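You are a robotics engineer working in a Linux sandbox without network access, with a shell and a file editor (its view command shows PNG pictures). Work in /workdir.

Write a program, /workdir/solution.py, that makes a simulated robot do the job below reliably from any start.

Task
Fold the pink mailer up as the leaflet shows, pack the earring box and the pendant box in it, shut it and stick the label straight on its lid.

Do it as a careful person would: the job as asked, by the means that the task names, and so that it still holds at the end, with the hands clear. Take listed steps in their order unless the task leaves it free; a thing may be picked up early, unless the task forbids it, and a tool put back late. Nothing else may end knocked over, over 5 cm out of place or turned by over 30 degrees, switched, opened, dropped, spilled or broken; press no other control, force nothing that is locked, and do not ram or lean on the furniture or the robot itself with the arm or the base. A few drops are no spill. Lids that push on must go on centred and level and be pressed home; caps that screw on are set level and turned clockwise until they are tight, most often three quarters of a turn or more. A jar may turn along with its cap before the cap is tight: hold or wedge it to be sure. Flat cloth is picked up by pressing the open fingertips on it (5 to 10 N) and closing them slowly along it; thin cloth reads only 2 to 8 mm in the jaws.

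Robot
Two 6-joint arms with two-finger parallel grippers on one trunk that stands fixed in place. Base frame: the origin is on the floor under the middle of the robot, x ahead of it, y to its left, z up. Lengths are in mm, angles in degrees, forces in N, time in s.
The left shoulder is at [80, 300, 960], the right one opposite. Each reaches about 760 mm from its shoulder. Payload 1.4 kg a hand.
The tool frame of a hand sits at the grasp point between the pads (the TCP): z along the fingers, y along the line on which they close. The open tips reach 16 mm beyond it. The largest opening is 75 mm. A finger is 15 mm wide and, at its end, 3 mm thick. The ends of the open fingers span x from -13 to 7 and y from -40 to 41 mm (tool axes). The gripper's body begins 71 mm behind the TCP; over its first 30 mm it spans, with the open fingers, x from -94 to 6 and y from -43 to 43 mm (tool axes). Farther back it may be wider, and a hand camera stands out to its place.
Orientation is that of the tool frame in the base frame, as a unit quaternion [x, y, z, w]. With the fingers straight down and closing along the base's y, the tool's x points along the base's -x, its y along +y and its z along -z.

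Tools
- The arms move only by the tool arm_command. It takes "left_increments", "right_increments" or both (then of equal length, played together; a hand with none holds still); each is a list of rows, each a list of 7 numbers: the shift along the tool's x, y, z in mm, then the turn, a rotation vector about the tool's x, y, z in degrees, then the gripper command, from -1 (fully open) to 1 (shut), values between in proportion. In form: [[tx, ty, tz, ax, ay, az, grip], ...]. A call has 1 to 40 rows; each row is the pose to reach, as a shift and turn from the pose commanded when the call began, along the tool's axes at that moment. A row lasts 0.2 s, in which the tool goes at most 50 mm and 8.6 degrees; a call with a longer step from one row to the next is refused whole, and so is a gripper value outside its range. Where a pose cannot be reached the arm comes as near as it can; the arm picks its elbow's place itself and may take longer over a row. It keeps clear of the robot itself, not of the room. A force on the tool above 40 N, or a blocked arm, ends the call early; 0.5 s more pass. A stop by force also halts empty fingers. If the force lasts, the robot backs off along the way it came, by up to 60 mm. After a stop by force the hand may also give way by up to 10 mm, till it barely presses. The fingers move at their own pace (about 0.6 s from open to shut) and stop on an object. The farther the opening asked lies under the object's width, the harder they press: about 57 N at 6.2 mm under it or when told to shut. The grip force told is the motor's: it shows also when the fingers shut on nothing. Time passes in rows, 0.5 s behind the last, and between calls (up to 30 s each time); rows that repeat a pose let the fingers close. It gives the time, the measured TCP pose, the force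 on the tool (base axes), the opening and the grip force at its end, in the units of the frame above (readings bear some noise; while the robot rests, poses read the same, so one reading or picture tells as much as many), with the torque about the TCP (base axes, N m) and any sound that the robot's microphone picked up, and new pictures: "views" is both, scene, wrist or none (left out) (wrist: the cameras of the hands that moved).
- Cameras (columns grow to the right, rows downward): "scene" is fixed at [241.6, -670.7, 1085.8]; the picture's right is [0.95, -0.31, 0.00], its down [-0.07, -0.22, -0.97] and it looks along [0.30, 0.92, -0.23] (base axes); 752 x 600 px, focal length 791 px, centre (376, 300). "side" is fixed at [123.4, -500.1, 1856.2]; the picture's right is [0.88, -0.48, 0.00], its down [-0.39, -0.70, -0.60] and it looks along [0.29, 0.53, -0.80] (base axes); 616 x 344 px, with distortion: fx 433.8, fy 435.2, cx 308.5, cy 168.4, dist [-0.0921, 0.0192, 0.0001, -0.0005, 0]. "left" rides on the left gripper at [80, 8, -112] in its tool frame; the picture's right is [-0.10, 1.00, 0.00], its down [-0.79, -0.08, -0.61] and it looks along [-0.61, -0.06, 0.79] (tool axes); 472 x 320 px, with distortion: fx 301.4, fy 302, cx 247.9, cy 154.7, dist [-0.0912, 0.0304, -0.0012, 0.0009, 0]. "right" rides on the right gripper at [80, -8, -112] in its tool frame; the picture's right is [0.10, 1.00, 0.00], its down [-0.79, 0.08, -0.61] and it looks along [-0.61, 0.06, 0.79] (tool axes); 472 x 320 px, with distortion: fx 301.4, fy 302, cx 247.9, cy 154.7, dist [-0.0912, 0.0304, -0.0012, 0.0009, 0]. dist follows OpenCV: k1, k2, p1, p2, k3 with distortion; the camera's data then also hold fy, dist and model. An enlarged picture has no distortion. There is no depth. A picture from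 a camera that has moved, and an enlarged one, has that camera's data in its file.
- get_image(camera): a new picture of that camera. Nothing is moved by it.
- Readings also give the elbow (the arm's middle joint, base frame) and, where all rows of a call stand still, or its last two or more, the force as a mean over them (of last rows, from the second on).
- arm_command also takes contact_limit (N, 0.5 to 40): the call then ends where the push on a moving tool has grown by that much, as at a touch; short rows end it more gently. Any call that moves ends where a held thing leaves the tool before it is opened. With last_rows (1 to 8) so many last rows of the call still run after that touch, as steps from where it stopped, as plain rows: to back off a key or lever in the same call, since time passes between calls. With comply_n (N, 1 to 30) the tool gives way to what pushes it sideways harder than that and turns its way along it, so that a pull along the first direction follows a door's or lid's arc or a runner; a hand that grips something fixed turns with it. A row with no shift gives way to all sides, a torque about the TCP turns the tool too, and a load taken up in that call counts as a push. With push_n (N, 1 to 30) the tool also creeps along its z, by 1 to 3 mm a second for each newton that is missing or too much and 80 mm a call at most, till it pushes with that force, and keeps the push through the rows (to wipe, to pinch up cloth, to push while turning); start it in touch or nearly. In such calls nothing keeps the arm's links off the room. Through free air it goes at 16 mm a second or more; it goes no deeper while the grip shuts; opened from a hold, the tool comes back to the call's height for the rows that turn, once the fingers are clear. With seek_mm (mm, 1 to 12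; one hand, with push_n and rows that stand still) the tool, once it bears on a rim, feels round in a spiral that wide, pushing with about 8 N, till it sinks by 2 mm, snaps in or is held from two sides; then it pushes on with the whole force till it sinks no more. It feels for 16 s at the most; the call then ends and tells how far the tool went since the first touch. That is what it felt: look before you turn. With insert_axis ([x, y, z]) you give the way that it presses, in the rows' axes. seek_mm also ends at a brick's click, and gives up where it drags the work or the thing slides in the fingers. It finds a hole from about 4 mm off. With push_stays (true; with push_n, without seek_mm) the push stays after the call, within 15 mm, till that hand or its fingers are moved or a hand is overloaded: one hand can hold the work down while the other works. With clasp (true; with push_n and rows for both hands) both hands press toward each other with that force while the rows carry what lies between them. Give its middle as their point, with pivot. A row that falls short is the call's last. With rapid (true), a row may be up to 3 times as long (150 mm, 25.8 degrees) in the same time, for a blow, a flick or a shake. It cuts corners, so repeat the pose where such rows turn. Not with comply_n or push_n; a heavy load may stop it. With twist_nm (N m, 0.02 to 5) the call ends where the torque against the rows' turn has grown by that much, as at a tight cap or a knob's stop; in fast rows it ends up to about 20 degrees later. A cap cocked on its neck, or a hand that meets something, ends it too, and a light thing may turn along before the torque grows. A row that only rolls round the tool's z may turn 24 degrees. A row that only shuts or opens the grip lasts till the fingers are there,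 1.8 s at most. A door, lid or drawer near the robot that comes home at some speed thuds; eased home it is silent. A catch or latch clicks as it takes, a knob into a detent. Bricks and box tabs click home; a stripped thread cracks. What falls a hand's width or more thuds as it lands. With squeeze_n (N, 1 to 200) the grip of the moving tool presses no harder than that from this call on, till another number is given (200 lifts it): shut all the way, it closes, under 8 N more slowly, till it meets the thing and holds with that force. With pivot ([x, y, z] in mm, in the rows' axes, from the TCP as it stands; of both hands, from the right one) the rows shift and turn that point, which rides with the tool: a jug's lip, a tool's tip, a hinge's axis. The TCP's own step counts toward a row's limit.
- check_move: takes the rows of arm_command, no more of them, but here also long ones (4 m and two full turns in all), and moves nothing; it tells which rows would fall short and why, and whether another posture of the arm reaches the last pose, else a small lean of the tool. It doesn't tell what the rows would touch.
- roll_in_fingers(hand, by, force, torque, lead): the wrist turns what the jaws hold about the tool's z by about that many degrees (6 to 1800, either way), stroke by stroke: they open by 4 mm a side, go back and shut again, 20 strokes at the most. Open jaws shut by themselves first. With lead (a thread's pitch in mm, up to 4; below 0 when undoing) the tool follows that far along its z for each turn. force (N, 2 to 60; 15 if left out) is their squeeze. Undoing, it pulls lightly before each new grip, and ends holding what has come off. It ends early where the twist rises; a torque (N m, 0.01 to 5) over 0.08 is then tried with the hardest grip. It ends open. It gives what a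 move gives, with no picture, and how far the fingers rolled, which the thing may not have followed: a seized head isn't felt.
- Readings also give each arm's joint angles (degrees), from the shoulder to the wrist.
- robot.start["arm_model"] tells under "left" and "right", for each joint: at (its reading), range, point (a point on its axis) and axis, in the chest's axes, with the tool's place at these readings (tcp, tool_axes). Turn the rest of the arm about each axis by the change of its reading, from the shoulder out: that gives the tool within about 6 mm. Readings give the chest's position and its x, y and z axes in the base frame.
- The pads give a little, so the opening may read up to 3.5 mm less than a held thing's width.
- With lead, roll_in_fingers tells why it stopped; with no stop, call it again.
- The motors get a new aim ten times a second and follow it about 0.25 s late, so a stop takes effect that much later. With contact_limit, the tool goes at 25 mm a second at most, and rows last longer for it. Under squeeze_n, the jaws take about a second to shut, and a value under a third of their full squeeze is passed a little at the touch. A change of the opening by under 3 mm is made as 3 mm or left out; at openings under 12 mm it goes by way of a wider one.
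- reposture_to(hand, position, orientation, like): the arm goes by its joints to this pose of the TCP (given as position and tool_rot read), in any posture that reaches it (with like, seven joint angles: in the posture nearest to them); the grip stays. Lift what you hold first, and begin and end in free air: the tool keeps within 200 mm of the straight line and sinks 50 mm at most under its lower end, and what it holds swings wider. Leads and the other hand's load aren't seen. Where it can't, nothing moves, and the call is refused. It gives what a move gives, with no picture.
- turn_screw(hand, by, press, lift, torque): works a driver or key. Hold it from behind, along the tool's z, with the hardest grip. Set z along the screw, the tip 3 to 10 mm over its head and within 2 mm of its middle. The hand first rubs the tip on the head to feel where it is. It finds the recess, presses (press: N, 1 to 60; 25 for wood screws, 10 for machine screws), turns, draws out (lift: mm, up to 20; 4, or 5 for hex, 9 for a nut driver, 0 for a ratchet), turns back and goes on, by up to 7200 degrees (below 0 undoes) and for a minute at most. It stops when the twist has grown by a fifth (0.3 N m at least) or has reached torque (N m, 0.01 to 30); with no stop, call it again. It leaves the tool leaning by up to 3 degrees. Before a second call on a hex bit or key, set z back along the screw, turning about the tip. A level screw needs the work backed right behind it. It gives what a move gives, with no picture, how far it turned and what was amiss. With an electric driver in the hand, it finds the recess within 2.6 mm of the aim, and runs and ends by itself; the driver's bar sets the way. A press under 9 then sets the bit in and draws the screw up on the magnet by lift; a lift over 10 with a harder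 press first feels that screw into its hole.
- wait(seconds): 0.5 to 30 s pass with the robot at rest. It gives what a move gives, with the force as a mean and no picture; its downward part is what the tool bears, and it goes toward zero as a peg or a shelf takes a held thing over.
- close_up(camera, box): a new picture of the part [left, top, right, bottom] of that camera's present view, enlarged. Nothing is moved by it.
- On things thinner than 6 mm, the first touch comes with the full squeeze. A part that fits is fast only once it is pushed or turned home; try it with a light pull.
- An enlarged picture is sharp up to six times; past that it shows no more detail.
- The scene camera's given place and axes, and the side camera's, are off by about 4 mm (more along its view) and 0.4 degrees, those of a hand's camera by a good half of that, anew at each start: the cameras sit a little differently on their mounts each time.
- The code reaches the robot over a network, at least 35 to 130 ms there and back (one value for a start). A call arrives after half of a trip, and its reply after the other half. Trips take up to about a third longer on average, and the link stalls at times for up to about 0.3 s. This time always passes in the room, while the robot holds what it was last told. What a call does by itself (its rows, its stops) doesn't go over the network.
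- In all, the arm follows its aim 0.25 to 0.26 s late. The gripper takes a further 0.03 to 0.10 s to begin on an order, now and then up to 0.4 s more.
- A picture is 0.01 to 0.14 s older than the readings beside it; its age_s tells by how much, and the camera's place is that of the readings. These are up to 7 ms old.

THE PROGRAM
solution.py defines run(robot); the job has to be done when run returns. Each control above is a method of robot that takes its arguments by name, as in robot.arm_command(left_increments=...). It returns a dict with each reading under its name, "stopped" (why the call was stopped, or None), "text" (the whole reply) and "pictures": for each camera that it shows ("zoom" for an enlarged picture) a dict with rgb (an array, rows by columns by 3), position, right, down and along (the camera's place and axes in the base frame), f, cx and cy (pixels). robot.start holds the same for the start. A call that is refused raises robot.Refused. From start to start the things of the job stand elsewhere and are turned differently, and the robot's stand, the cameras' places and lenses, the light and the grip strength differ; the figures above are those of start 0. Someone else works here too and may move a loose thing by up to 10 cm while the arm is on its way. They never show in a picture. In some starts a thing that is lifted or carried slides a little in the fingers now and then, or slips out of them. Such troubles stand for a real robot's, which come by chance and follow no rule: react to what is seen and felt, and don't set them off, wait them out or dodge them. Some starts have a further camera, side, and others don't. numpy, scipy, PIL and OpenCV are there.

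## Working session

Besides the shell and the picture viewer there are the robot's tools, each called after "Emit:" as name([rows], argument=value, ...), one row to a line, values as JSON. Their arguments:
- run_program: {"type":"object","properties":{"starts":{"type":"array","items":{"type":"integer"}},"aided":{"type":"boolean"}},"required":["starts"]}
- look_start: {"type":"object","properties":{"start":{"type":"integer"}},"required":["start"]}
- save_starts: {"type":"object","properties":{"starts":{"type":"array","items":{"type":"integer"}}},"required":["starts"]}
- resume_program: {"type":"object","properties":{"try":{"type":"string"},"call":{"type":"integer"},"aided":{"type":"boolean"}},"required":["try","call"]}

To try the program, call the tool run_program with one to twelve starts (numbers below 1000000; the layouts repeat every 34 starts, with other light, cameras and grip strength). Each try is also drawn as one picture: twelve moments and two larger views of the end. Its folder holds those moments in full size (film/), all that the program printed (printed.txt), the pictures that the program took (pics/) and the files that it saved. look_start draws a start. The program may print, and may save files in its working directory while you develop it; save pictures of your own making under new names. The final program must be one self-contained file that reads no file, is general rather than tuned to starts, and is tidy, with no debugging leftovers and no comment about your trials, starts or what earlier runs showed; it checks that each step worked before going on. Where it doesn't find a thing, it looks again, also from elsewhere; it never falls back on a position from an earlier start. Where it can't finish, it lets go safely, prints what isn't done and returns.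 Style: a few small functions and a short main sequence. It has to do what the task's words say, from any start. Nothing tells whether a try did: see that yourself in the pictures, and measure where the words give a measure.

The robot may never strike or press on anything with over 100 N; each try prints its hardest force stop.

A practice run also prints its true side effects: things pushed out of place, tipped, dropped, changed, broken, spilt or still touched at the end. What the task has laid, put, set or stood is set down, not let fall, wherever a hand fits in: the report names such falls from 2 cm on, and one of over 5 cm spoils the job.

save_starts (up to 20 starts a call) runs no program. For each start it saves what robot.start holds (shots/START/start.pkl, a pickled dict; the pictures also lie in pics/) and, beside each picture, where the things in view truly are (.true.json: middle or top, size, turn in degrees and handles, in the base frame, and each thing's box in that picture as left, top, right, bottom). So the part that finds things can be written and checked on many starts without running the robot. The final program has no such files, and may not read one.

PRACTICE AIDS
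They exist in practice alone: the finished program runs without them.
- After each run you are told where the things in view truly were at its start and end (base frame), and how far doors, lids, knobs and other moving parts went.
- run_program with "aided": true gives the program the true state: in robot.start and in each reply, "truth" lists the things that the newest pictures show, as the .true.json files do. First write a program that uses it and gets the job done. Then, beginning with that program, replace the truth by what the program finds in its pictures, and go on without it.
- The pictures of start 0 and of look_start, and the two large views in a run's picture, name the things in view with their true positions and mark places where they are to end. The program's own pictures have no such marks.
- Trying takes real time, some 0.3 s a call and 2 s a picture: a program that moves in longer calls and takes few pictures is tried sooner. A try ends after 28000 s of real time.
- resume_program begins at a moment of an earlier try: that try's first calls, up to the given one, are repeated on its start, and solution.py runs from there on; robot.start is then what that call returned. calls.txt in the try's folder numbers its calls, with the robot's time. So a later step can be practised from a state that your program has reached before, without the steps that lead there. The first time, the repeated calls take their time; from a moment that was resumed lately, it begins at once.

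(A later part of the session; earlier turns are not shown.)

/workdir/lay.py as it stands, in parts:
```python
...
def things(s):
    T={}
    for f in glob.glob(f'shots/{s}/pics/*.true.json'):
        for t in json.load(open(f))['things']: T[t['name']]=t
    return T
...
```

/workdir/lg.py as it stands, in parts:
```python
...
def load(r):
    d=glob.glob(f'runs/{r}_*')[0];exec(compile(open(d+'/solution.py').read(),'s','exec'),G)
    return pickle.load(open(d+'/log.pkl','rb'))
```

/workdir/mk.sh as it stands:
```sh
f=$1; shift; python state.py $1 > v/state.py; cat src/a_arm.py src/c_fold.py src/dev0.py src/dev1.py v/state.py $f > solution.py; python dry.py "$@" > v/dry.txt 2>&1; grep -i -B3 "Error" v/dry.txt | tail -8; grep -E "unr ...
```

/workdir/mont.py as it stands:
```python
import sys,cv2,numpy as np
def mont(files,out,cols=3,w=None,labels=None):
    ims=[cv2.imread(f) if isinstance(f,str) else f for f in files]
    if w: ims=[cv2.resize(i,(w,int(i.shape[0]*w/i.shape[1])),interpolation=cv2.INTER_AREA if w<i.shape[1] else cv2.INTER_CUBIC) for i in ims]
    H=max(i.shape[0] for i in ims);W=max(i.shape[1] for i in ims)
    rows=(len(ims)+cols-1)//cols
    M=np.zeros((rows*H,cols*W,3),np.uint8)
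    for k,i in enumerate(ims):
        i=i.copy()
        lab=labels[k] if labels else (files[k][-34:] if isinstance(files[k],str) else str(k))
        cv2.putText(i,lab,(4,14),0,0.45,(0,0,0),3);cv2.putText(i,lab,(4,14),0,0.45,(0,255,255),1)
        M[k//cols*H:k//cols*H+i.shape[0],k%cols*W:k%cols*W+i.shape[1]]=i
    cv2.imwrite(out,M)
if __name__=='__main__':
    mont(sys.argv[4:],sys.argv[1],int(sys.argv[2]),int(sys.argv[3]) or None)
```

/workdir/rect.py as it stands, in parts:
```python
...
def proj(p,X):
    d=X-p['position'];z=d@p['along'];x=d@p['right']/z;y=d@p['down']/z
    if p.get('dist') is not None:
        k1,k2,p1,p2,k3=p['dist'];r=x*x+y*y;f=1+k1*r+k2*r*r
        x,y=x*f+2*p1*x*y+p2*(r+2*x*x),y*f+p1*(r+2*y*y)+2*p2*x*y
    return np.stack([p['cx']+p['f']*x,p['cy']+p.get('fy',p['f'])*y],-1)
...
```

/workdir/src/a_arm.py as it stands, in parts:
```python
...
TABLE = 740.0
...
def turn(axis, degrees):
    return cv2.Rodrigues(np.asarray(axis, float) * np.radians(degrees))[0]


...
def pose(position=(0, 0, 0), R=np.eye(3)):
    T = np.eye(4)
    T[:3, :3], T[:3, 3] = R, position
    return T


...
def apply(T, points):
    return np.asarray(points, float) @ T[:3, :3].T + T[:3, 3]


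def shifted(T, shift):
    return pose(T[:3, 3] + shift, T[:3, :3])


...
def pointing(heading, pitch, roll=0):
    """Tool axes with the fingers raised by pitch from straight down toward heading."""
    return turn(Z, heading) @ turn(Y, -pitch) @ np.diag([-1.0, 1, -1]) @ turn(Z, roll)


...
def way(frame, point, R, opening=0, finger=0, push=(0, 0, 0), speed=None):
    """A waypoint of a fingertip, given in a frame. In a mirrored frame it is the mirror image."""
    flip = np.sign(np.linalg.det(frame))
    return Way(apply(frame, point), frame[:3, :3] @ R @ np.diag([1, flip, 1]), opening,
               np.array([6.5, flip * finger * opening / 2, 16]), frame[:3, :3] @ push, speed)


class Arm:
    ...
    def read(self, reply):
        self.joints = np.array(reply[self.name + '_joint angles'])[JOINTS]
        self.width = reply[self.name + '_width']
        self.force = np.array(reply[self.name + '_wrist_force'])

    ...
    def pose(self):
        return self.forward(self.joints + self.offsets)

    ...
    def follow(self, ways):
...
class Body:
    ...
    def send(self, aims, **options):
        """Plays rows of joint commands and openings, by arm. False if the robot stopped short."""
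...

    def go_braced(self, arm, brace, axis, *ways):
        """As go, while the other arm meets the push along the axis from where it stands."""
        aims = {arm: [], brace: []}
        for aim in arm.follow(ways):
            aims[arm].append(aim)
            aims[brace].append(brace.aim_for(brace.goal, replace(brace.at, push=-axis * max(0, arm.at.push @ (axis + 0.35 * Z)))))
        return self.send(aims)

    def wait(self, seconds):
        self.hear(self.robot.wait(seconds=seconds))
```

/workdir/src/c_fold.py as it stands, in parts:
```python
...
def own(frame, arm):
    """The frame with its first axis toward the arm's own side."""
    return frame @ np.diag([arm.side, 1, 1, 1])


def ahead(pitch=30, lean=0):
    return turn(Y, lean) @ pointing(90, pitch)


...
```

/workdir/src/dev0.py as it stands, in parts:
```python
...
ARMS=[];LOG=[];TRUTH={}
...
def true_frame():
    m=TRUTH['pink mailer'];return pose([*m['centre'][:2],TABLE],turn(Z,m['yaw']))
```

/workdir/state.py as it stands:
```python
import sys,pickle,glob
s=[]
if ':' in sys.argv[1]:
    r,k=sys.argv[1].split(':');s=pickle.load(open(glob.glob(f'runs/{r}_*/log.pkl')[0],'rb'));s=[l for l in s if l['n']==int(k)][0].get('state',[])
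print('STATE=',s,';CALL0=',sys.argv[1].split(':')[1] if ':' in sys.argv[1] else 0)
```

Emit:
resume_program(try="066_start9", call=236, aided=true)

```text
start 9: the program ran to its end; ended at 687 s after 52 calls; force stops 0; side effects: none; picture: runs/069_start9/film.png
truly, at the start (base frame, mm): pink mailer middle [398.0, 17.0, 741.0], turned -76.0 degrees; earring box middle [448.0, 272.0, 749.0], turned 8.0 degrees; pink mailer inside top [402.0, 18.0, 742.0], turned -76.0 degrees; pendant box middle [369.0, 354.0, 749.0], turned 118.0 degrees; label middle [578.0, -217.0, 802.0], turned -81.0 degrees; black clay slug middle [435.0, -420.0, 747.0], turned -90.0 degrees; white clay slug middle [435.0, -485.0, 747.0], turned -90.0 degrees; pink mailer left inner wall middle [355.0, 183.0, 741.0], turned to -0.0 degrees (shut 90.0, open 0.0); pink mailer left front ear middle [297.0, 95.0, 741.0], turned to -0.0 degrees (shut 90.0, open 0.0); pink mailer left wall top middle [363.0, 154.0, 741.0], turned to -0.0 degrees (shut 90.0, open 0.0); pink mailer left outer wall middle [370.0, 124.0, 741.0], turned to -0.0 degrees (shut 90.0, open 0.0); purple clay slug middle [505.0, -425.0, 747.0], turned -90.0 degrees; pink clay slug middle [505.0, -490.0, 747.0], turned -90.0 degrees; pink mailer left back ear middle [449.0, 134.0, 741.0], turned to 0.0 degrees (shut 90.0, open 0.0); pink mailer front wall middle [321.0, -3.0, 741.0], turned to 0.0 degrees (shut 90.0, open 0.0); daisy clay bead middle [435.0, 370.0, 748.0], turned -90.0 degrees
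truly, at the end (base frame, mm): pink mailer middle [377.0, -8.0, 741.0], turned -85.0 degrees; label middle [392.0, -35.0, 798.0], turned -85.0 degrees; pink mailer right wall top middle [384.0, -87.0, 799.0], turned to 80.5 degrees (shut 90.0, open 0.0); pink mailer right outer wall middle [384.0, -89.0, 770.0], turned to 89.5 degrees (shut 90.0, open 0.0); pink mailer right front ear middle [352.0, -89.0, 771.0], turned to 89.4 degrees (shut 90.0, open 0.0); pink mailer right inner wall middle [384.0, -84.0, 772.0], turned to 98.7 degrees (shut 90.0, open 0.0); pink mailer left wall top middle [371.0, 70.0, 799.0], turned to 82.8 degrees (shut 90.0, open 0.0); pink mailer right lid wing middle [392.0, -80.0, 775.0], turned to 90.9 degrees (shut 90.0, open 0.0); pink mailer right back ear middle [416.0, -84.0, 771.0], turned to 89.5 degrees (shut 90.0, open 0.0); pink mailer left outer wall middle [371.0, 72.0, 770.0], turned to 89.5 degrees (shut 90.0, open 0.0); pink mailer left front ear middle [339.0, 67.0, 771.0], turned to 89.4 degrees (shut 90.0, open 0.0); pink mailer left inner wall middle [371.0, 67.0, 771.0], turned to 96.4 degrees (shut 90.0, open 0.0); pink mailer left lid wing middle [380.0, 64.0, 775.0], turned to 91.8 degrees (shut 90.0, open 0.0); pink mailer left back ear middle [403.0, 73.0, 771.0], turned to 89.6 degrees (shut 90.0, open 0.0); daisy clay bead middle [435.0, 370.0, 748.0], turned -90.0 degrees; black clay slug middle [435.0, -420.0, 747.0], turned -90.0 degrees
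truly, parts that move: pink mailer left inner wall turns from 90 (shut) to 0 (open) degrees: -0 at the start, -0 to 96.4 on the way, 96.4 at the end; pink mailer left front ear turns from 90 (shut) to 0 (open) degrees: -0 at the start, -0 to 89.4 on the way, 89.4 at the end; pink mailer left wall top turns from 90 (shut) to 0 (open) degrees: -0 at the start, -0 to 82.8 on the way, 82.8 at the end; pink mailer left outer wall turns from 90 (shut) to 0 (open) degrees: -0 at the start, -0 to 89.5 on the way, 89.5 at the end; pink mailer left back ear turns from 90 (shut) to 0 (open) degrees: 0 at the start, 0 to 89.7 on the way, 89.6 at the end; pink mailer front wall turns from 90 (shut) to 0 (open) degrees: 0 at the start, 0 to 82.9 on the way, 82.9 at the end; pink mailer lid turns from 90 (shut) to 0 (open) degrees: 99.7 at the start, 99.6 to 100.1 on the way, 99.9 at the end; pink mailer right wall top turns from 90 (shut) to 0 (open) degrees: 80.5 at the start, 80.5 to 80.5 on the way, 80.5 at the end
241 touch 0.2 [ 9. -6. 46.] [ 3. 14. 29.] -85.0 42 [799.0, 853.0] F83 B83 Lid100 Tk79 rFE89 lBE89 rBE89 lO90 lT83 lI96 rO90 rT80
244 laid 0.2 [  8. -22.   7.] [3. 7. 8.] -85.0 2 [797.0, 813.0] rW91
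248 held 0.2 [  8. -21.   8.] [3. 7. 8.] -85.0 2 [797.0, 813.0] 
251 held 0.2 [  8. -22.   7.] [3. 7. 8.] -85.0 2 [797.0, 813.0] 
255 open 11.8 [  9. -19.  11.] [3. 7. 7.] -85.0 2 [797.0, 812.0] M381,-5,741,-85,0 B82 rI99
259 out 11.8 [  8. -28.  11.] [4. 5. 4.] -85.0 2 [797.0, 805.0] Tk78 lBE90
262 out 11.8 [  8. -42.   9.] [4. 5. 1.] -85.0 2 [797.0, 800.0] rBE90
266 out 11.8 [ 10. -55.  10.] [4. 5. 1.] -85.0 2 [797.0, 800.0] 
269 out 11.8 [  9. -71.  10.] [4. 5. 1.] -85.0 2 [797.0, 800.0] 
273 up 11.8 [  9. -71.  50.] [4. 5. 1.] -85.0 2 [797.0, 800.0] 
277 press 0.0 [-0. 25. 25.] [4. 4. 1.] -85.0 2 [797.0, 800.0] M380,-6,741,-85,0 Tk79
280 press 0.0 [-0.  1. 25.] [5. 2. 1.] -85.0 2 [797.0, 800.0] M379,-7,741,-85,0
283 press 0.0 [ -1. -32.  26.] [7. 0. 1.] -85.0 2 [796.0, 800.0] M377,-8,741,-85,0 lFE89
287 end 0.0 [210. -23.  55.] [7. 0. 1.] -85.0 2 [796.0, 800.0]
```

```bash
cd /workdir && python mont.py v/a.jpg 3 480 $(ls runs/069_start9/pics/*zoom.png | head -6)
```

```text
(no output)
```

View /workdir/v/a.jpg

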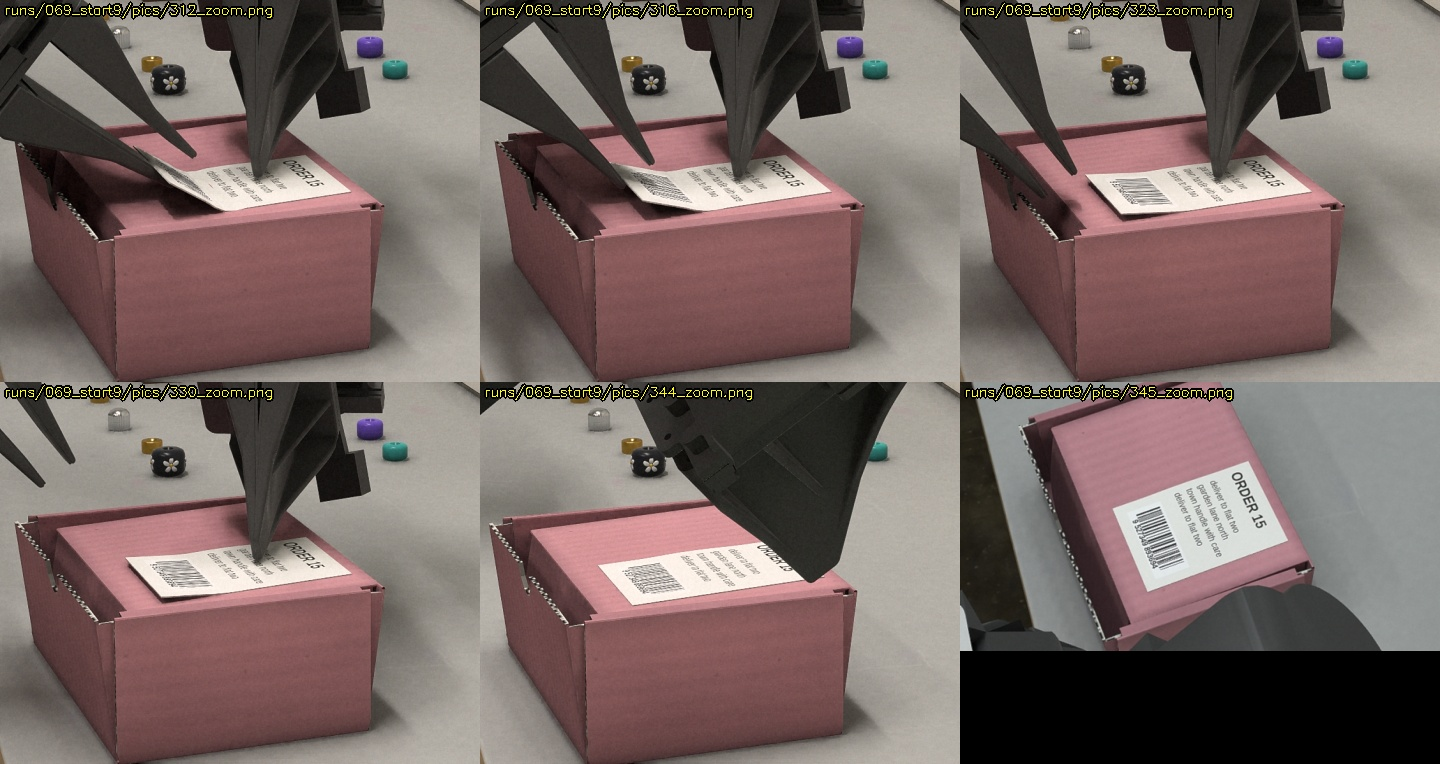

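```bash
cd /workdir && cat lay.py && cat rect.py cal0.py cal1.py
```

```text
import json,glob,numpy as np,cv2
half=[(0,-108),(100,-107),(125.5,-92),(125.5,-52),(201.5,-46),(201.5,46),(125.5,52),(125.5,92),(100,107),(72.5,110),(122.6,154.5),(122.6,187.5),(73,204),(68.8,243),(49,263),(0,263)]
out=np.array(half+[(-a,b) for a,b in half[::-1]])
def things(s):
    T={}
    for f in glob.glob(f'shots/{s}/pics/*.true.json'):
        for t in json.load(open(f))['things']: T[t['name']]=t
    return T
if __name__=='__main__':
  tiles=[];names=set()
  for s in range(34):
    T=things(s);names|=set(T)
    im=np.full((200,270,3),255,np.uint8);k=0.22
    P=lambda p:np.int32(np.round(np.c_[135-np.atleast_2d(p)[:,1]*k,195-np.atleast_2d(p)[:,0]*k]))
    def R(y): y=np.radians(y);return np.array([[np.cos(y),np.sin(y)],[-np.sin(y),np.cos(y)]])
    m=T['pink mailer'];cv2.fillPoly(im,[P(out@R(m['yaw'])+m['centre'][:2])],(190,170,250))
    for n,t in T.items():
        if 'mailer' in n or 'size' not in t: continue
        c=np.array([[-1,-1],[1,-1],[1,1],[-1,1]])*np.array(t['size'][:2])/2
        cv2.fillPoly(im,[P(c@R(t['yaw'])+t['centre'][:2])],(0,0,255) if n=='label' else (200,0,120) if 'box' in n else (0,0,0))
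    d=T.get('daisy clay bead')
    if d: cv2.line(im,tuple(P([d['centre'][0]-145,600])[0]),tuple(P([d['centre'][0]-145,-600])[0]),(0,150,0))
    for y in(300,-300): cv2.circle(im,tuple(P([60,y])[0]),5,(0,0,0))
    cv2.drawMarker(im,tuple(P([420,0])[0]),(255,0,0),0,8)
    cv2.putText(im,str(s),(3,14),0,.5,(0,0,0));cv2.rectangle(im,(0,0),(269,199),(128,128,128));tiles.append(im)
    print(s,m['centre'][:2],m['yaw'],'edge',d and d['centre'][0]-145,'bead y',d and d['centre'][1],'label',T['label']['centre'][:2],T['label']['yaw'])
  tiles+=[tiles[0]*0]*2
  cv2.imwrite('v/lay.png',np.vstack([np.hstack(tiles[i:i+6]) for i in range(0,36,6)]))
  print([n for n in names if 'mailer' not in n])
import pickle,numpy as np,cv2
def proj(p,X):
    d=X-p['position'];z=d@p['along'];x=d@p['right']/z;y=d@p['down']/z
    if p.get('dist') is not None:
        k1,k2,p1,p2,k3=p['dist'];r=x*x+y*y;f=1+k1*r+k2*r*r
        x,y=x*f+2*p1*x*y+p2*(r+2*x*x),y*f+p1*(r+2*y*y)+2*p2*x*y
    return np.stack([p['cx']+p['f']*x,p['cy']+p.get('fy',p['f'])*y],-1)
def rect(p,c,yaw,ur=(-215,215),vr=(-125,275),s=3,z=741.6):
    a=np.radians(yaw);u=np.array([np.cos(a),np.sin(a),0]);v=np.array([-np.sin(a),np.cos(a),0])
    U,V=np.meshgrid(np.arange(ur[0],ur[1],1/s),np.arange(vr[1],vr[0],-1/s))
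    X=np.array([c[0],c[1],z])+U[...,None]*u+V[...,None]*v
    m=proj(p,X).astype(np.float32)
    return cv2.remap(np.ascontiguousarray(p['rgb'][...,::-1]),m[...,0],m[...,1],cv2.INTER_CUBIC)
if __name__=='__main__':
    L=pickle.load(open('runs/004_start9/log.pkl','rb'))
    Z=[l['pictures']['zoom'] for l in L if 'zoom' in l.get('pictures',{})]
    print({k:v for k,v in Z[1].items() if k!='rgb'})
    im=rect(Z[1],(398,17),-76)
    for u in range(-200,201,50):
        cv2.line(im,((u+215)*3,0),((u+215)*3,10),(0,0,0));cv2.putText(im,str(u),((u+215)*3,22),0,.4,(0,0,0))
    cv2.imwrite('v/a.jpg',im)
import pickle,numpy as np,cv2,sys
from scipy.spatial.transform import Rotation as Rot
from scipy.optimize import least_squares
from scipy import ndimage as ndi
from rect import proj,rect
np.set_printoptions(precision=2,suppress=True,linewidth=200)
half=[(0,-99),(7,-102),(10,-108.2),(78.4,-108.2),(100,-107),(125.5,-92),(125.5,-57),(121,-52),(143.5,-51.8),(143.5,-48.8),(201.5,-46),(201.5,46),(143.5,48.8),(143.5,51.8),(121,52),(125.5,57),(125.5,92),(100,107),(78.4,108),(72.5,110),(84,113.5),(96,121),(108,134),(122.6,154.5),(122.6,187.5),(73,204),(73,209),(68.8,209),(68.8,243),(66,253),(59,260),(49,263),(0,263)]
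OUT=np.array(half+[(-u,v) for u,v in half[-2:0:-1]])
S=2;O=np.array([-400,-300])
m=np.zeros((800*S,800*S),np.uint8);cv2.fillPoly(m,[np.round((OUT-O)*S*16).astype(np.int32)],1,shift=4)
SD=(ndi.distance_transform_edt(1-m)-ndi.distance_transform_edt(m))/S; SD=ndi.gaussian_filter(SD,1)+.25
def rays(p,uv):
    K=np.array([[p['f'],0,p['cx']],[0,p.get('fy',p['f']),p['cy']],[0,0,1]])
    n=cv2.undistortPoints(uv.reshape(-1,1,2).astype(float),K,p.get('dist')).reshape(-1,2)
    return np.c_[n,np.ones(len(n))]
def fit(p,c,yaw,grip):
    im=cv2.GaussianBlur(p['rgb'].astype(np.float32),(0,0),.8)
    pk=im[...,0]-im[...,1]
    M=((pk>25)&(im[...,2]>im[...,1]-5)&(im[...,0]>im[...,2]+10)).astype(np.uint8)
    cs=[k for k in cv2.findContours(M,cv2.RETR_EXTERNAL,cv2.CHAIN_APPROX_NONE)[0] if cv2.contourArea(k)>800]
    pts=np.vstack(cs)[:,0];H,W=M.shape
    ok=(pts[:,0]>1)&(pts[:,1]>1)&(pts[:,0]<W-2)&(pts[:,1]<H-2)&~grip[pts[:,1],pts[:,0]]
    pts=pts[ok];g=np.stack([cv2.Sobel(pk,-1,1,0),cv2.Sobel(pk,-1,0,1)],-1)[pts[:,1],pts[:,0]];g/=np.linalg.norm(g,axis=1)[:,None]+1e-6
    r=rays(p,pts-.5*g)
    R0=np.array([p['right'],p['down'],p['along']]).T;Rm=Rot.from_euler('z',yaw,degrees=True).as_matrix()
    def f(x):
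        R=Rot.from_rotvec(x[3:],degrees=True).as_matrix()@R0;o=p['position']+x[:3];d=r@R.T
        X=o+d*((741.6-o[2])/d[:,2])[:,None];q=((X-[*c,0])@Rm)[:,:2]
        return np.r_[ndi.map_coordinates(SD,((q-O)*S).T[::-1],order=1,mode='nearest'),x[:3]/15,x[3:]/5]
    x=np.zeros(6)
    for sc in (10,3,.7): s=least_squares(f,x,loss='cauchy',f_scale=sc,diff_step=None);x=s.x
    R=Rot.from_rotvec(x[3:],degrees=True).as_matrix()@R0
    return x,np.median(abs(s.fun)),dict(p,position=p['position']+x[:3],right=R[:,0],down=R[:,1],along=R[:,2]),s.jac.T@s.jac
if __name__=='__main__':
    L=pickle.load(open(sys.argv[1]+'/log.pkl','rb'));t=[t for t in L[0]['truth'] if t['name']=='pink mailer'][0];c=t['centre'][:2];yaw=t['yaw']
    out=[];ims=[]
    for h in('left','right'):
        E=[l for l in L[1:] if h in l.get('pictures',{})]
        grip=ndi.binary_dilation(np.max([l['pictures'][h]['rgb'][...,0] for l in E],0)<125,iterations=4)
        for l in E:
            x,e,p,I=fit(l['pictures'][h],c,yaw,grip)
            if len(sys.argv)>2: print(h,x,round(e,2))
            out.append((h,l,p,e,I))
            q=dict(p,rgb=np.where(grip[...,None],0,p['rgb']));i=rect(q,c,yaw).astype(np.float16);i[i.min(-1)<15]=np.nan;ims.append(i)
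    pickle.dump((L[0]['arm_model'],c,yaw,out),open(sys.argv[1]+'/fit.pkl','wb'))
    if len(sys.argv)>2:
        im=np.concatenate([np.nan_to_num(np.nanmedian(np.array([i[a:a+100] for i in ims],np.float32),0)) for a in range(0,1200,100)]).astype(np.uint8)
        for u,v in OUT: cv2.circle(im,(int((u+215)*3),int((275-v)*3)),2,(255,0,0),-1)
        cv2.imwrite('v/a.jpg',im)
import pickle,numpy as np,sys
from scipy.spatial.transform import Rotation as Rot
from scipy.optimize import least_squares
np.set_printoptions(precision=2,suppress=True,linewidth=200)
J=[0,1,3,4,5,6]
class Kin:
    def __init__(s,m,chest):
        s.at=np.array(m['at'])[J];s.pt=np.array(m['point'])[J]+chest;s.ax=np.array(m['axis'])[J];s.ax/=np.linalg.norm(s.ax,axis=1)[:,None]
        s.T=np.eye(4);s.T[:3,:3]=Rot.from_matrix(np.array(m['tool_axes']).T).as_matrix();s.T[:3,3]=np.array(m['tcp'])+chest;s.range=np.array(m['range'])[J]
    def fk(s,q,full=False):
        Rs=Rot.from_rotvec(s.ax*np.radians(q-s.at)[:,None]).as_matrix();R=np.eye(3);t=np.zeros(3);P=[];A=[]
        for i in range(6):
            P.append(R@s.pt[i]+t);A.append(R@s.ax[i]);t=t+R@(s.pt[i]-Rs[i]@s.pt[i]);R=R@Rs[i]
        T=np.eye(4);T[:3,:3]=R;T[:3,3]=t;T=T@s.T
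        return (T,np.array(P),np.array(A)) if full else T
    def ik(s,T,q):
        for i in range(20):
            F,P,A=s.fk(q,1);Jm=np.c_[np.cross(A,F[:3,3]-P),A*200].T
            e=np.r_[T[:3,3]-F[:3,3],200*Rot.from_matrix(T[:3,:3]@F[:3,:3].T).as_rotvec()]
            q=q+np.degrees(np.linalg.solve(Jm.T@Jm+10*np.eye(6),Jm.T@e))
        return q
    def grav(s,q):
        T,P,A=s.fk(q,1)
        C=[P[1],(P[1]+P[2])/2,(P[2]+P[3])/2,P[4],P[5],T[:3,:3]@[-44,0,-90]+T[:3,3]];M=[.1,1.47,.98,.47,.4,.6]
        return np.array([sum(A[i]@np.cross((C[j]-P[i])/1000,[0,0,-9.8*M[j]]) for j in range(i,6)) for i in range(6)])
if __name__=='__main__':
  for run in sys.argv[1:]:
    am,c,yaw,out=pickle.load(open(run+'/fit.pkl','rb'))
    for h in('left','right'):
        E=[o for o in out if o[0]==h];K=Kin(am[h],np.array(E[0][1]['chest position']))
        D=[]
        for _,l,p,e,I in E:
            q=np.array(l[h+'_joint angles'])[J];Tr=np.eye(4);Tr[:3,:3]=Rot.from_quat(l[h+'_tool_rot']).as_matrix();Tr[:3,3]=l[h+'_position']
            F=K.fk(q);qc=K.ik(l['cmd'][h],q)
            p0=l['pictures'][h];C0=np.eye(4);C0[:3,:3]=np.array([p0['right'],p0['down'],p0['along']]).T;C0[:3,3]=p0['position']
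            C=np.eye(4);C[:3,:3]=np.array([p['right'],p['down'],p['along']]).T;C[:3,3]=p['position']
            if h=='left' and len(D)<12 and len(sys.argv)==2: print(F[:3,3]-Tr[:3,3],q-qc,K.grav(q)[1:4])
            cov=np.linalg.inv(I)*10+np.diag([.5]*3+[.1]*3)**2
            D.append((q,np.linalg.inv(F)@C0,C,np.linalg.cholesky(np.linalg.inv(cov)).T,K.grav(q),q-qc,F))
        for name,use in (('off',[0]),('off+mount',[0,1]),('off+mount+flex',[0,1,2]),('off+mount+flex+lash',[0,1,2,3]),('o+m+f+gravlash',[0,1,2,4]),('all',[0,1,2,3,4])):
            def f(x,show=False):
                X=np.zeros((5,6));X[use]=x.reshape(-1,6);r=[];tip=[]
                M=np.eye(4);M[:3,:3]=Rot.from_rotvec(X[1,3:]*.1,degrees=True).as_matrix();M[:3,3]=X[1,:3]
                for q,mt,C,W,g,dq,F in D:
                    Tt=K.fk(q+X[0]+X[2]*g+X[3]*np.tanh(dq*5)+X[4]*np.tanh(g*20));Cp=Tt@mt@M
                    e=np.r_[Cp[:3,3]-C[:3,3],Rot.from_matrix(Cp[:3,:3]@C[:3,:3].T).as_rotvec(degrees=True)];r.append(W@e)
                    tip.append(np.r_[(Cp@[0,-20,240,1]-C@[0,-20,240,1])[:3],e[3:]])
                if show: print(h,name,'rms',np.sqrt(np.mean(np.square(tip),0)),*X[use])
                return np.r_[np.concatenate(r),x/3]
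            s=least_squares(f,np.zeros(6*len(use)),loss='soft_l1');f(s.x,1)
```

View /workdir/v/lay.png

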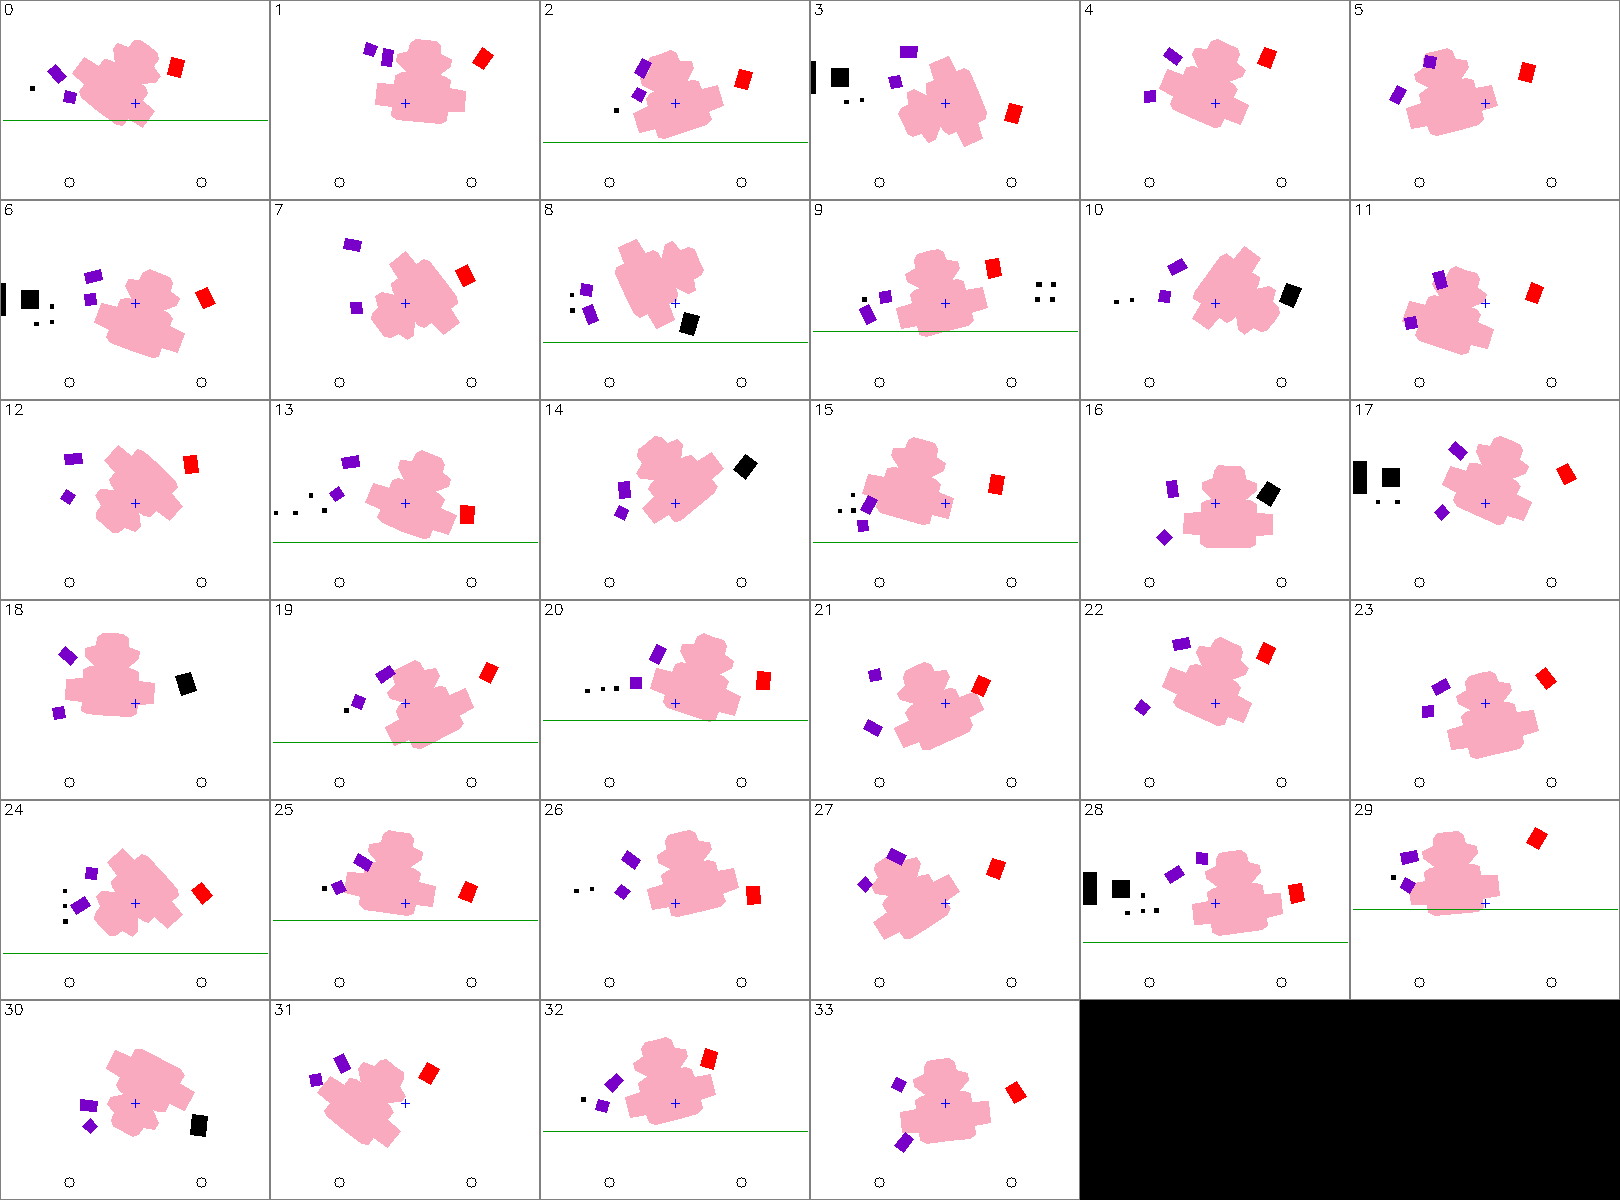

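```bash
cd /workdir && cat > col.py <<'E'
import pickle,numpy as np,cv2
from rect import proj
from lay import things
np.set_printoptions(precision=2,suppress=True,linewidth=200)
D={k:[] for k in('table','pink','purple','black','label')};cams=[]
def samp(p,t,loc,z):
    a=np.radians(t['yaw']);R=np.array([[np.cos(a),np.sin(a)],[-np.sin(a),np.cos(a)]]);P=np.c_[np.array(loc)@R+t['centre'][:2],np.full(len(loc),z)]
    u=proj(p,P).round().astype(int);H,W=p['rgb'].shape[:2]
    if (u<0).any() or (u>=(W,H)).any(): return None
    return np.median(p['rgb'][u[:,1],u[:,0]],0)
for s in range(34):
    S=pickle.load(open(f'shots/{s}/start.pkl','rb'));T=things(s);cams.append((s,S['pictures']['scene']['position'],'side' in S['pictures'],S['left_position'],S['right_position'],S['chest position']))
    for c,p in S['pictures'].items():
        if c not in('scene','side'): continue
        g=[(u,v) for u in(-50,0,50) for v in(-30,0,30,150)]
        k=samp(p,T['pink mailer'],g,741.5);t=samp(p,T['pink mailer'],[(u,v) for u in(-170,170) for v in(120,160,200)]+[(0,290)],740)
        if k is None or t is None or k[0]-k[1]<15: continue
        D['pink'].append(k/t);D['table'].append(np.r_[t[1],t[0]/t[1],t[2]/t[1]])
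        for n,nm,loc,z in(('purple','pendant box',[(u,v) for u in(-14,14) for v in(-22,22)],755),('black','earring box',[(u,v) for u in(-16,16) for v in(-16,16)],755),('label','label',[(u,v) for u in(-20,0,20) for v in(-25,-8,25)],802)):
            x=samp(p,T[nm],loc,z) if nm in T else None
            if x is not None: D[n].append(x/t)
for k,v in D.items():
    v=np.array(v);print(k,len(v));
    if k!='table': v=np.c_[v,v[:,0]/v[:,1],v[:,2]/v[:,1]]
    print(np.percentile(v,[0,10,50,90,100],axis=0).T)
for c in cams[:34:3]: print(c)
print(sum(c[2] for c in cams),sum(c[1][1]>0 for c in cams));print(np.percentile([c[3]+c[4]+c[5] for c in cams],[0,100],axis=0))
E
python col.py
```

```text
table 68
[[ 55.   109.4  136.5  158.6  198.  ]
 [  0.92   0.94   0.99   1.03   1.25]
 [  0.93   0.95   0.99   1.04   1.68]]
pink 68
[[1.04 1.09 1.18 1.33 2.11]
 [0.75 0.79 0.86 0.97 1.85]
 [0.79 0.84 0.91 1.03 1.96]
 [1.12 1.35 1.39 1.42 1.44]
 [0.61 1.05 1.07 1.09 1.12]]
purple 68
[[0.22 0.4  0.64 0.72 1.36]
 [0.22 0.33 0.53 0.62 1.39]
 [0.21 0.6  0.96 1.09 2.44]
 [0.96 1.11 1.21 1.25 1.29]
 [0.98 1.51 1.81 1.91 2.25]]
black 68
[[0.1  0.2  0.28 0.44 1.01]
 [0.11 0.2  0.28 0.46 1.04]
 [0.11 0.21 0.29 0.45 1.03]
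 [0.81 0.97 0.99 1.02 1.06]
 [0.61 1.   1.04 1.07 1.14]]
label 68
[[0.26 0.99 1.42 1.64 2.76]
 [0.27 1.01 1.43 1.62 3.38]
 [0.26 0.99 1.41 1.6  3.31]
 [0.82 0.99 1.01 1.03 1.05]
 [0.55 0.96 0.99 1.01 1.04]]
(0, array([ 241.6, -670.7, 1085.8]), True, [353.2, 305.4, 949.3], [266.7, -50.4, 948.9], [0.0, -0.3, 960.1])
(3, array([ 114. , -821. , 1072.4]), True, [329.3, 517.9, 953.3], [302.0, -139.4, 1011.5], [-0.1, 0.0, 959.9])
(6, array([ 236.6, -802.7, 1170.1]), True, [323.0, 524.9, 952.1], [304.4, -138.8, 1016.4], [-0.0, -0.2, 960.0])
(9, array([ 220.8, -909.7, 1062. ]), True, [275.8, 189.6, 1022.4], [285.6, -422.7, 984.5], [0.1, 0.0, 960.0])
(12, array([ 355. ,  867.5, 1225.6]), True, [309.2, 130.3, 973.1], [358.9, -159.6, 951.0], [0.2, -0.0, 960.0])
(15, array([ 308.6,  931.8, 1232.6]), True, [290.7, 318.4, 948.6], [269.5, 8.9, 950.4], [-0.0, 0.0, 959.9])
(18, array([ 261.8,  894.4, 1138.1]), True, [280.8, 183.3, 1022.6], [266.3, -50.6, 976.3], [-0.1, 0.1, 960.1])
(21, array([ 144.1, -728.1, 1093.7]), True, [292.5, 264.2, 982.2], [268.7, -45.4, 949.4], [-0.1, 0.1, 959.9])
(24, array([  50.9, -741.5, 1177.2]), True, [344.9, 190.4, 951.8], [315.3, -103.8, 977.8], [0.1, -0.0, 959.9])
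(27, array([ 374. ,  902.3, 1072.4]), True, [309.1, 248.8, 969.6], [270.1, -39.1, 948.7], [0.1, 0.1, 960.0])
(30, array([  33.3, -771.9, 1245.9]), True, [298.3, 153.1, 996.7], [349.3, -181.4, 950.6], [-0.1, -0.0, 960.1])
(33, array([   20.5, -1219. ,  1217.9]), True, [360.9, 156.5, 949.5], [316.8, -95.9, 950.1], [-0.2, -0.0, 959.9])
34 13
[[ 249.2   81.7  948.6  264.8 -422.7  948.7   -0.2   -0.3  959.8]
 [ 360.9  524.9 1024.4  358.9   17.9 1022.8    0.2    0.2  960.2]]
```

```bash
cd /workdir && python mont.py v/a.jpg 6 260 $(for s in 1 2 3 5 7 8 10 13 16 19 22 29; do echo shots/$s/pics/000_{scene,left,right}.png; done)
```

```text
(no output)
```

View /workdir/v/a.jpg

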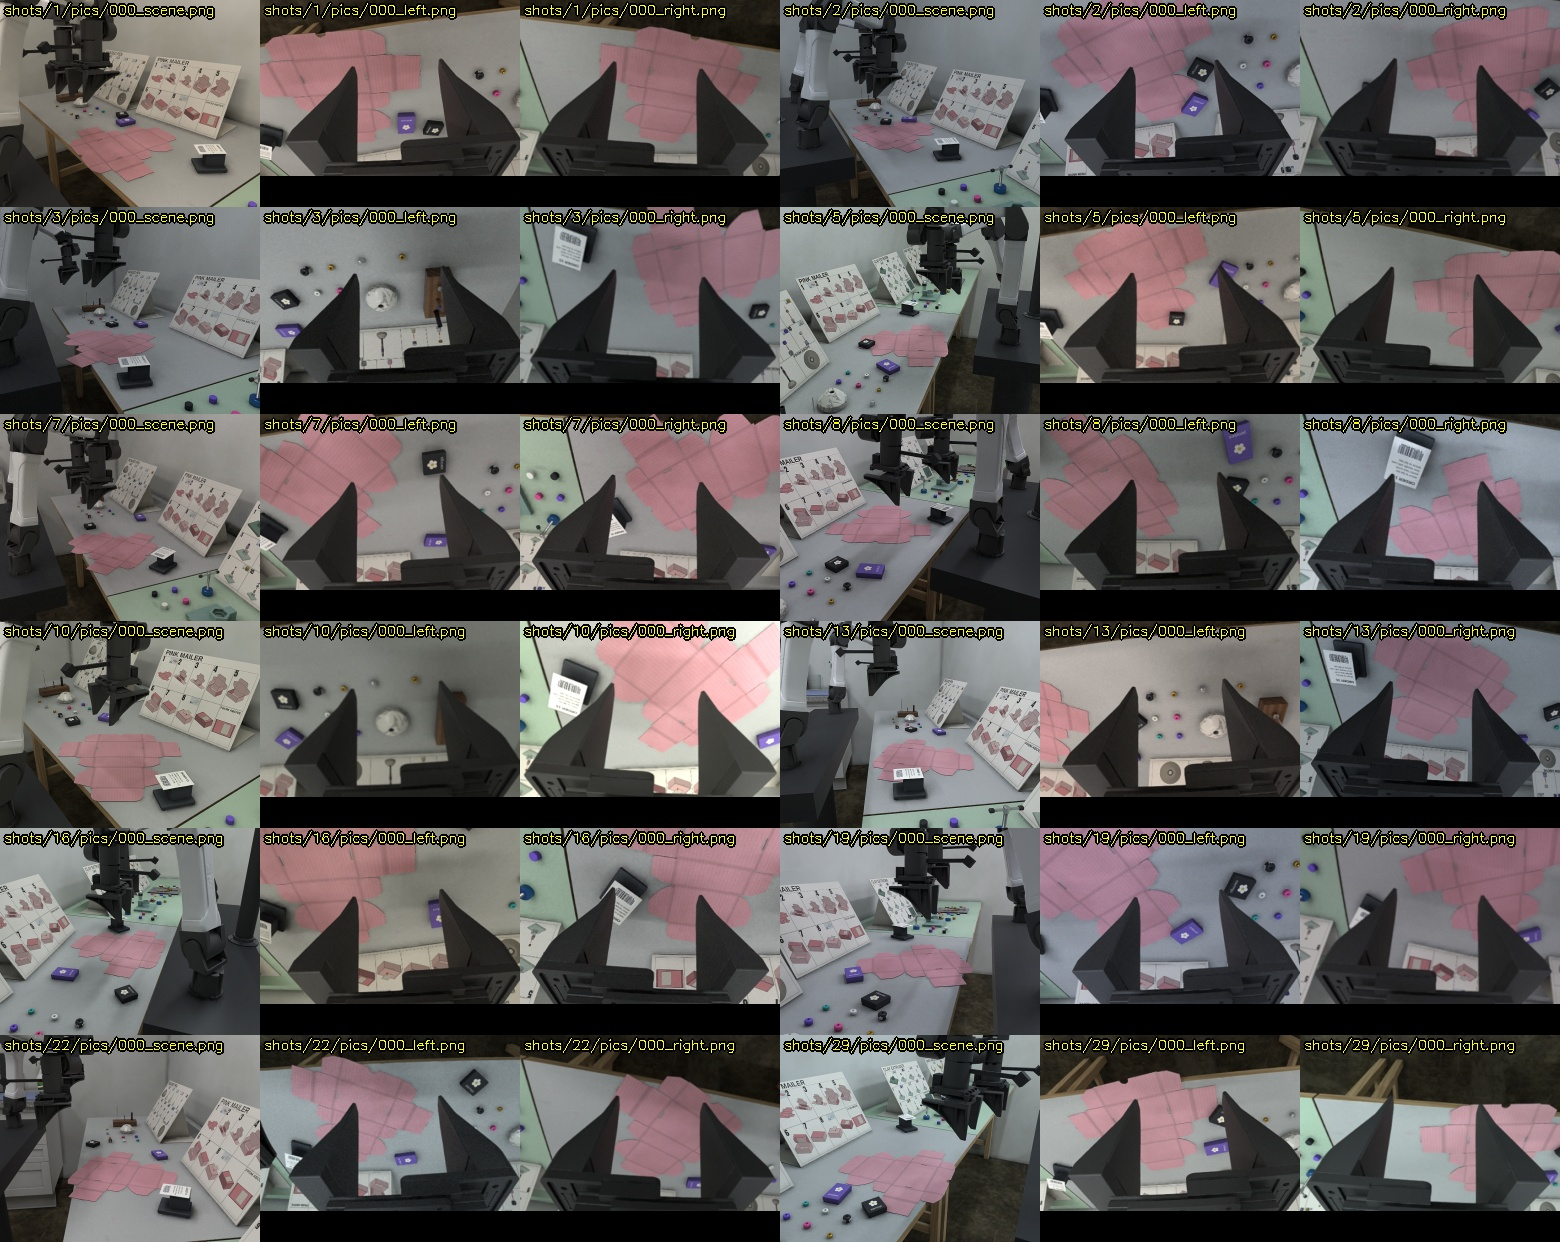

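```bash
cd /workdir && python - <<'E'
s=open('src/a_arm.py').read()
a=s.index("    def go_braced");b=s.index("    def wait")
s=s[:a]+'''    def together(self, ways):
        """Both arms at once, each to its waypoint."""
        return self.send({arm: list(arm.follow([end])) for arm, end in zip(self.arms, ways)})

'''+s[b:]
open('src/a_arm.py','w').write(s)
E
cat > e17.py <<'E'
WIDE=[((420,310,200),pointing(165,8)),((330,400,230),pointing(75,22)),((300,480,230),pointing(100,30)),((130,470,230),pointing(95,30)),((130,270,190),pointing(95,2))]
NEAR=[((110,-70,110),ahead(15)),((130,20,110),ahead(40,20)),((100,0,110),pointing(180,40)),((140,-50,120),ahead(25,-12)),((100,10,150),pointing(150,28)),((140,-90,130),pointing(180,15))]
def main(robot):
    b=Body(robot);ARMS[:]=b.arms
    c=apply(true_frame(),(0,50,0));room=pose((0,0,TABLE),turn(Z,-90))
    for F,P in((room,WIDE),(shifted(room,(np.clip(c[0],390,470),np.clip(c[1],-40,100),0)),NEAR)):
        for p,R in P:
            b.together([way(own(F,a),p,R) for a in b.arms])
            for a in b.arms: robot.get_image(camera=a.name)
        robot.get_image(camera='scene')
E
for s in 0 6 8 11 29; do sh mk.sh e17.py $s; done
```

```text
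(no output)
```

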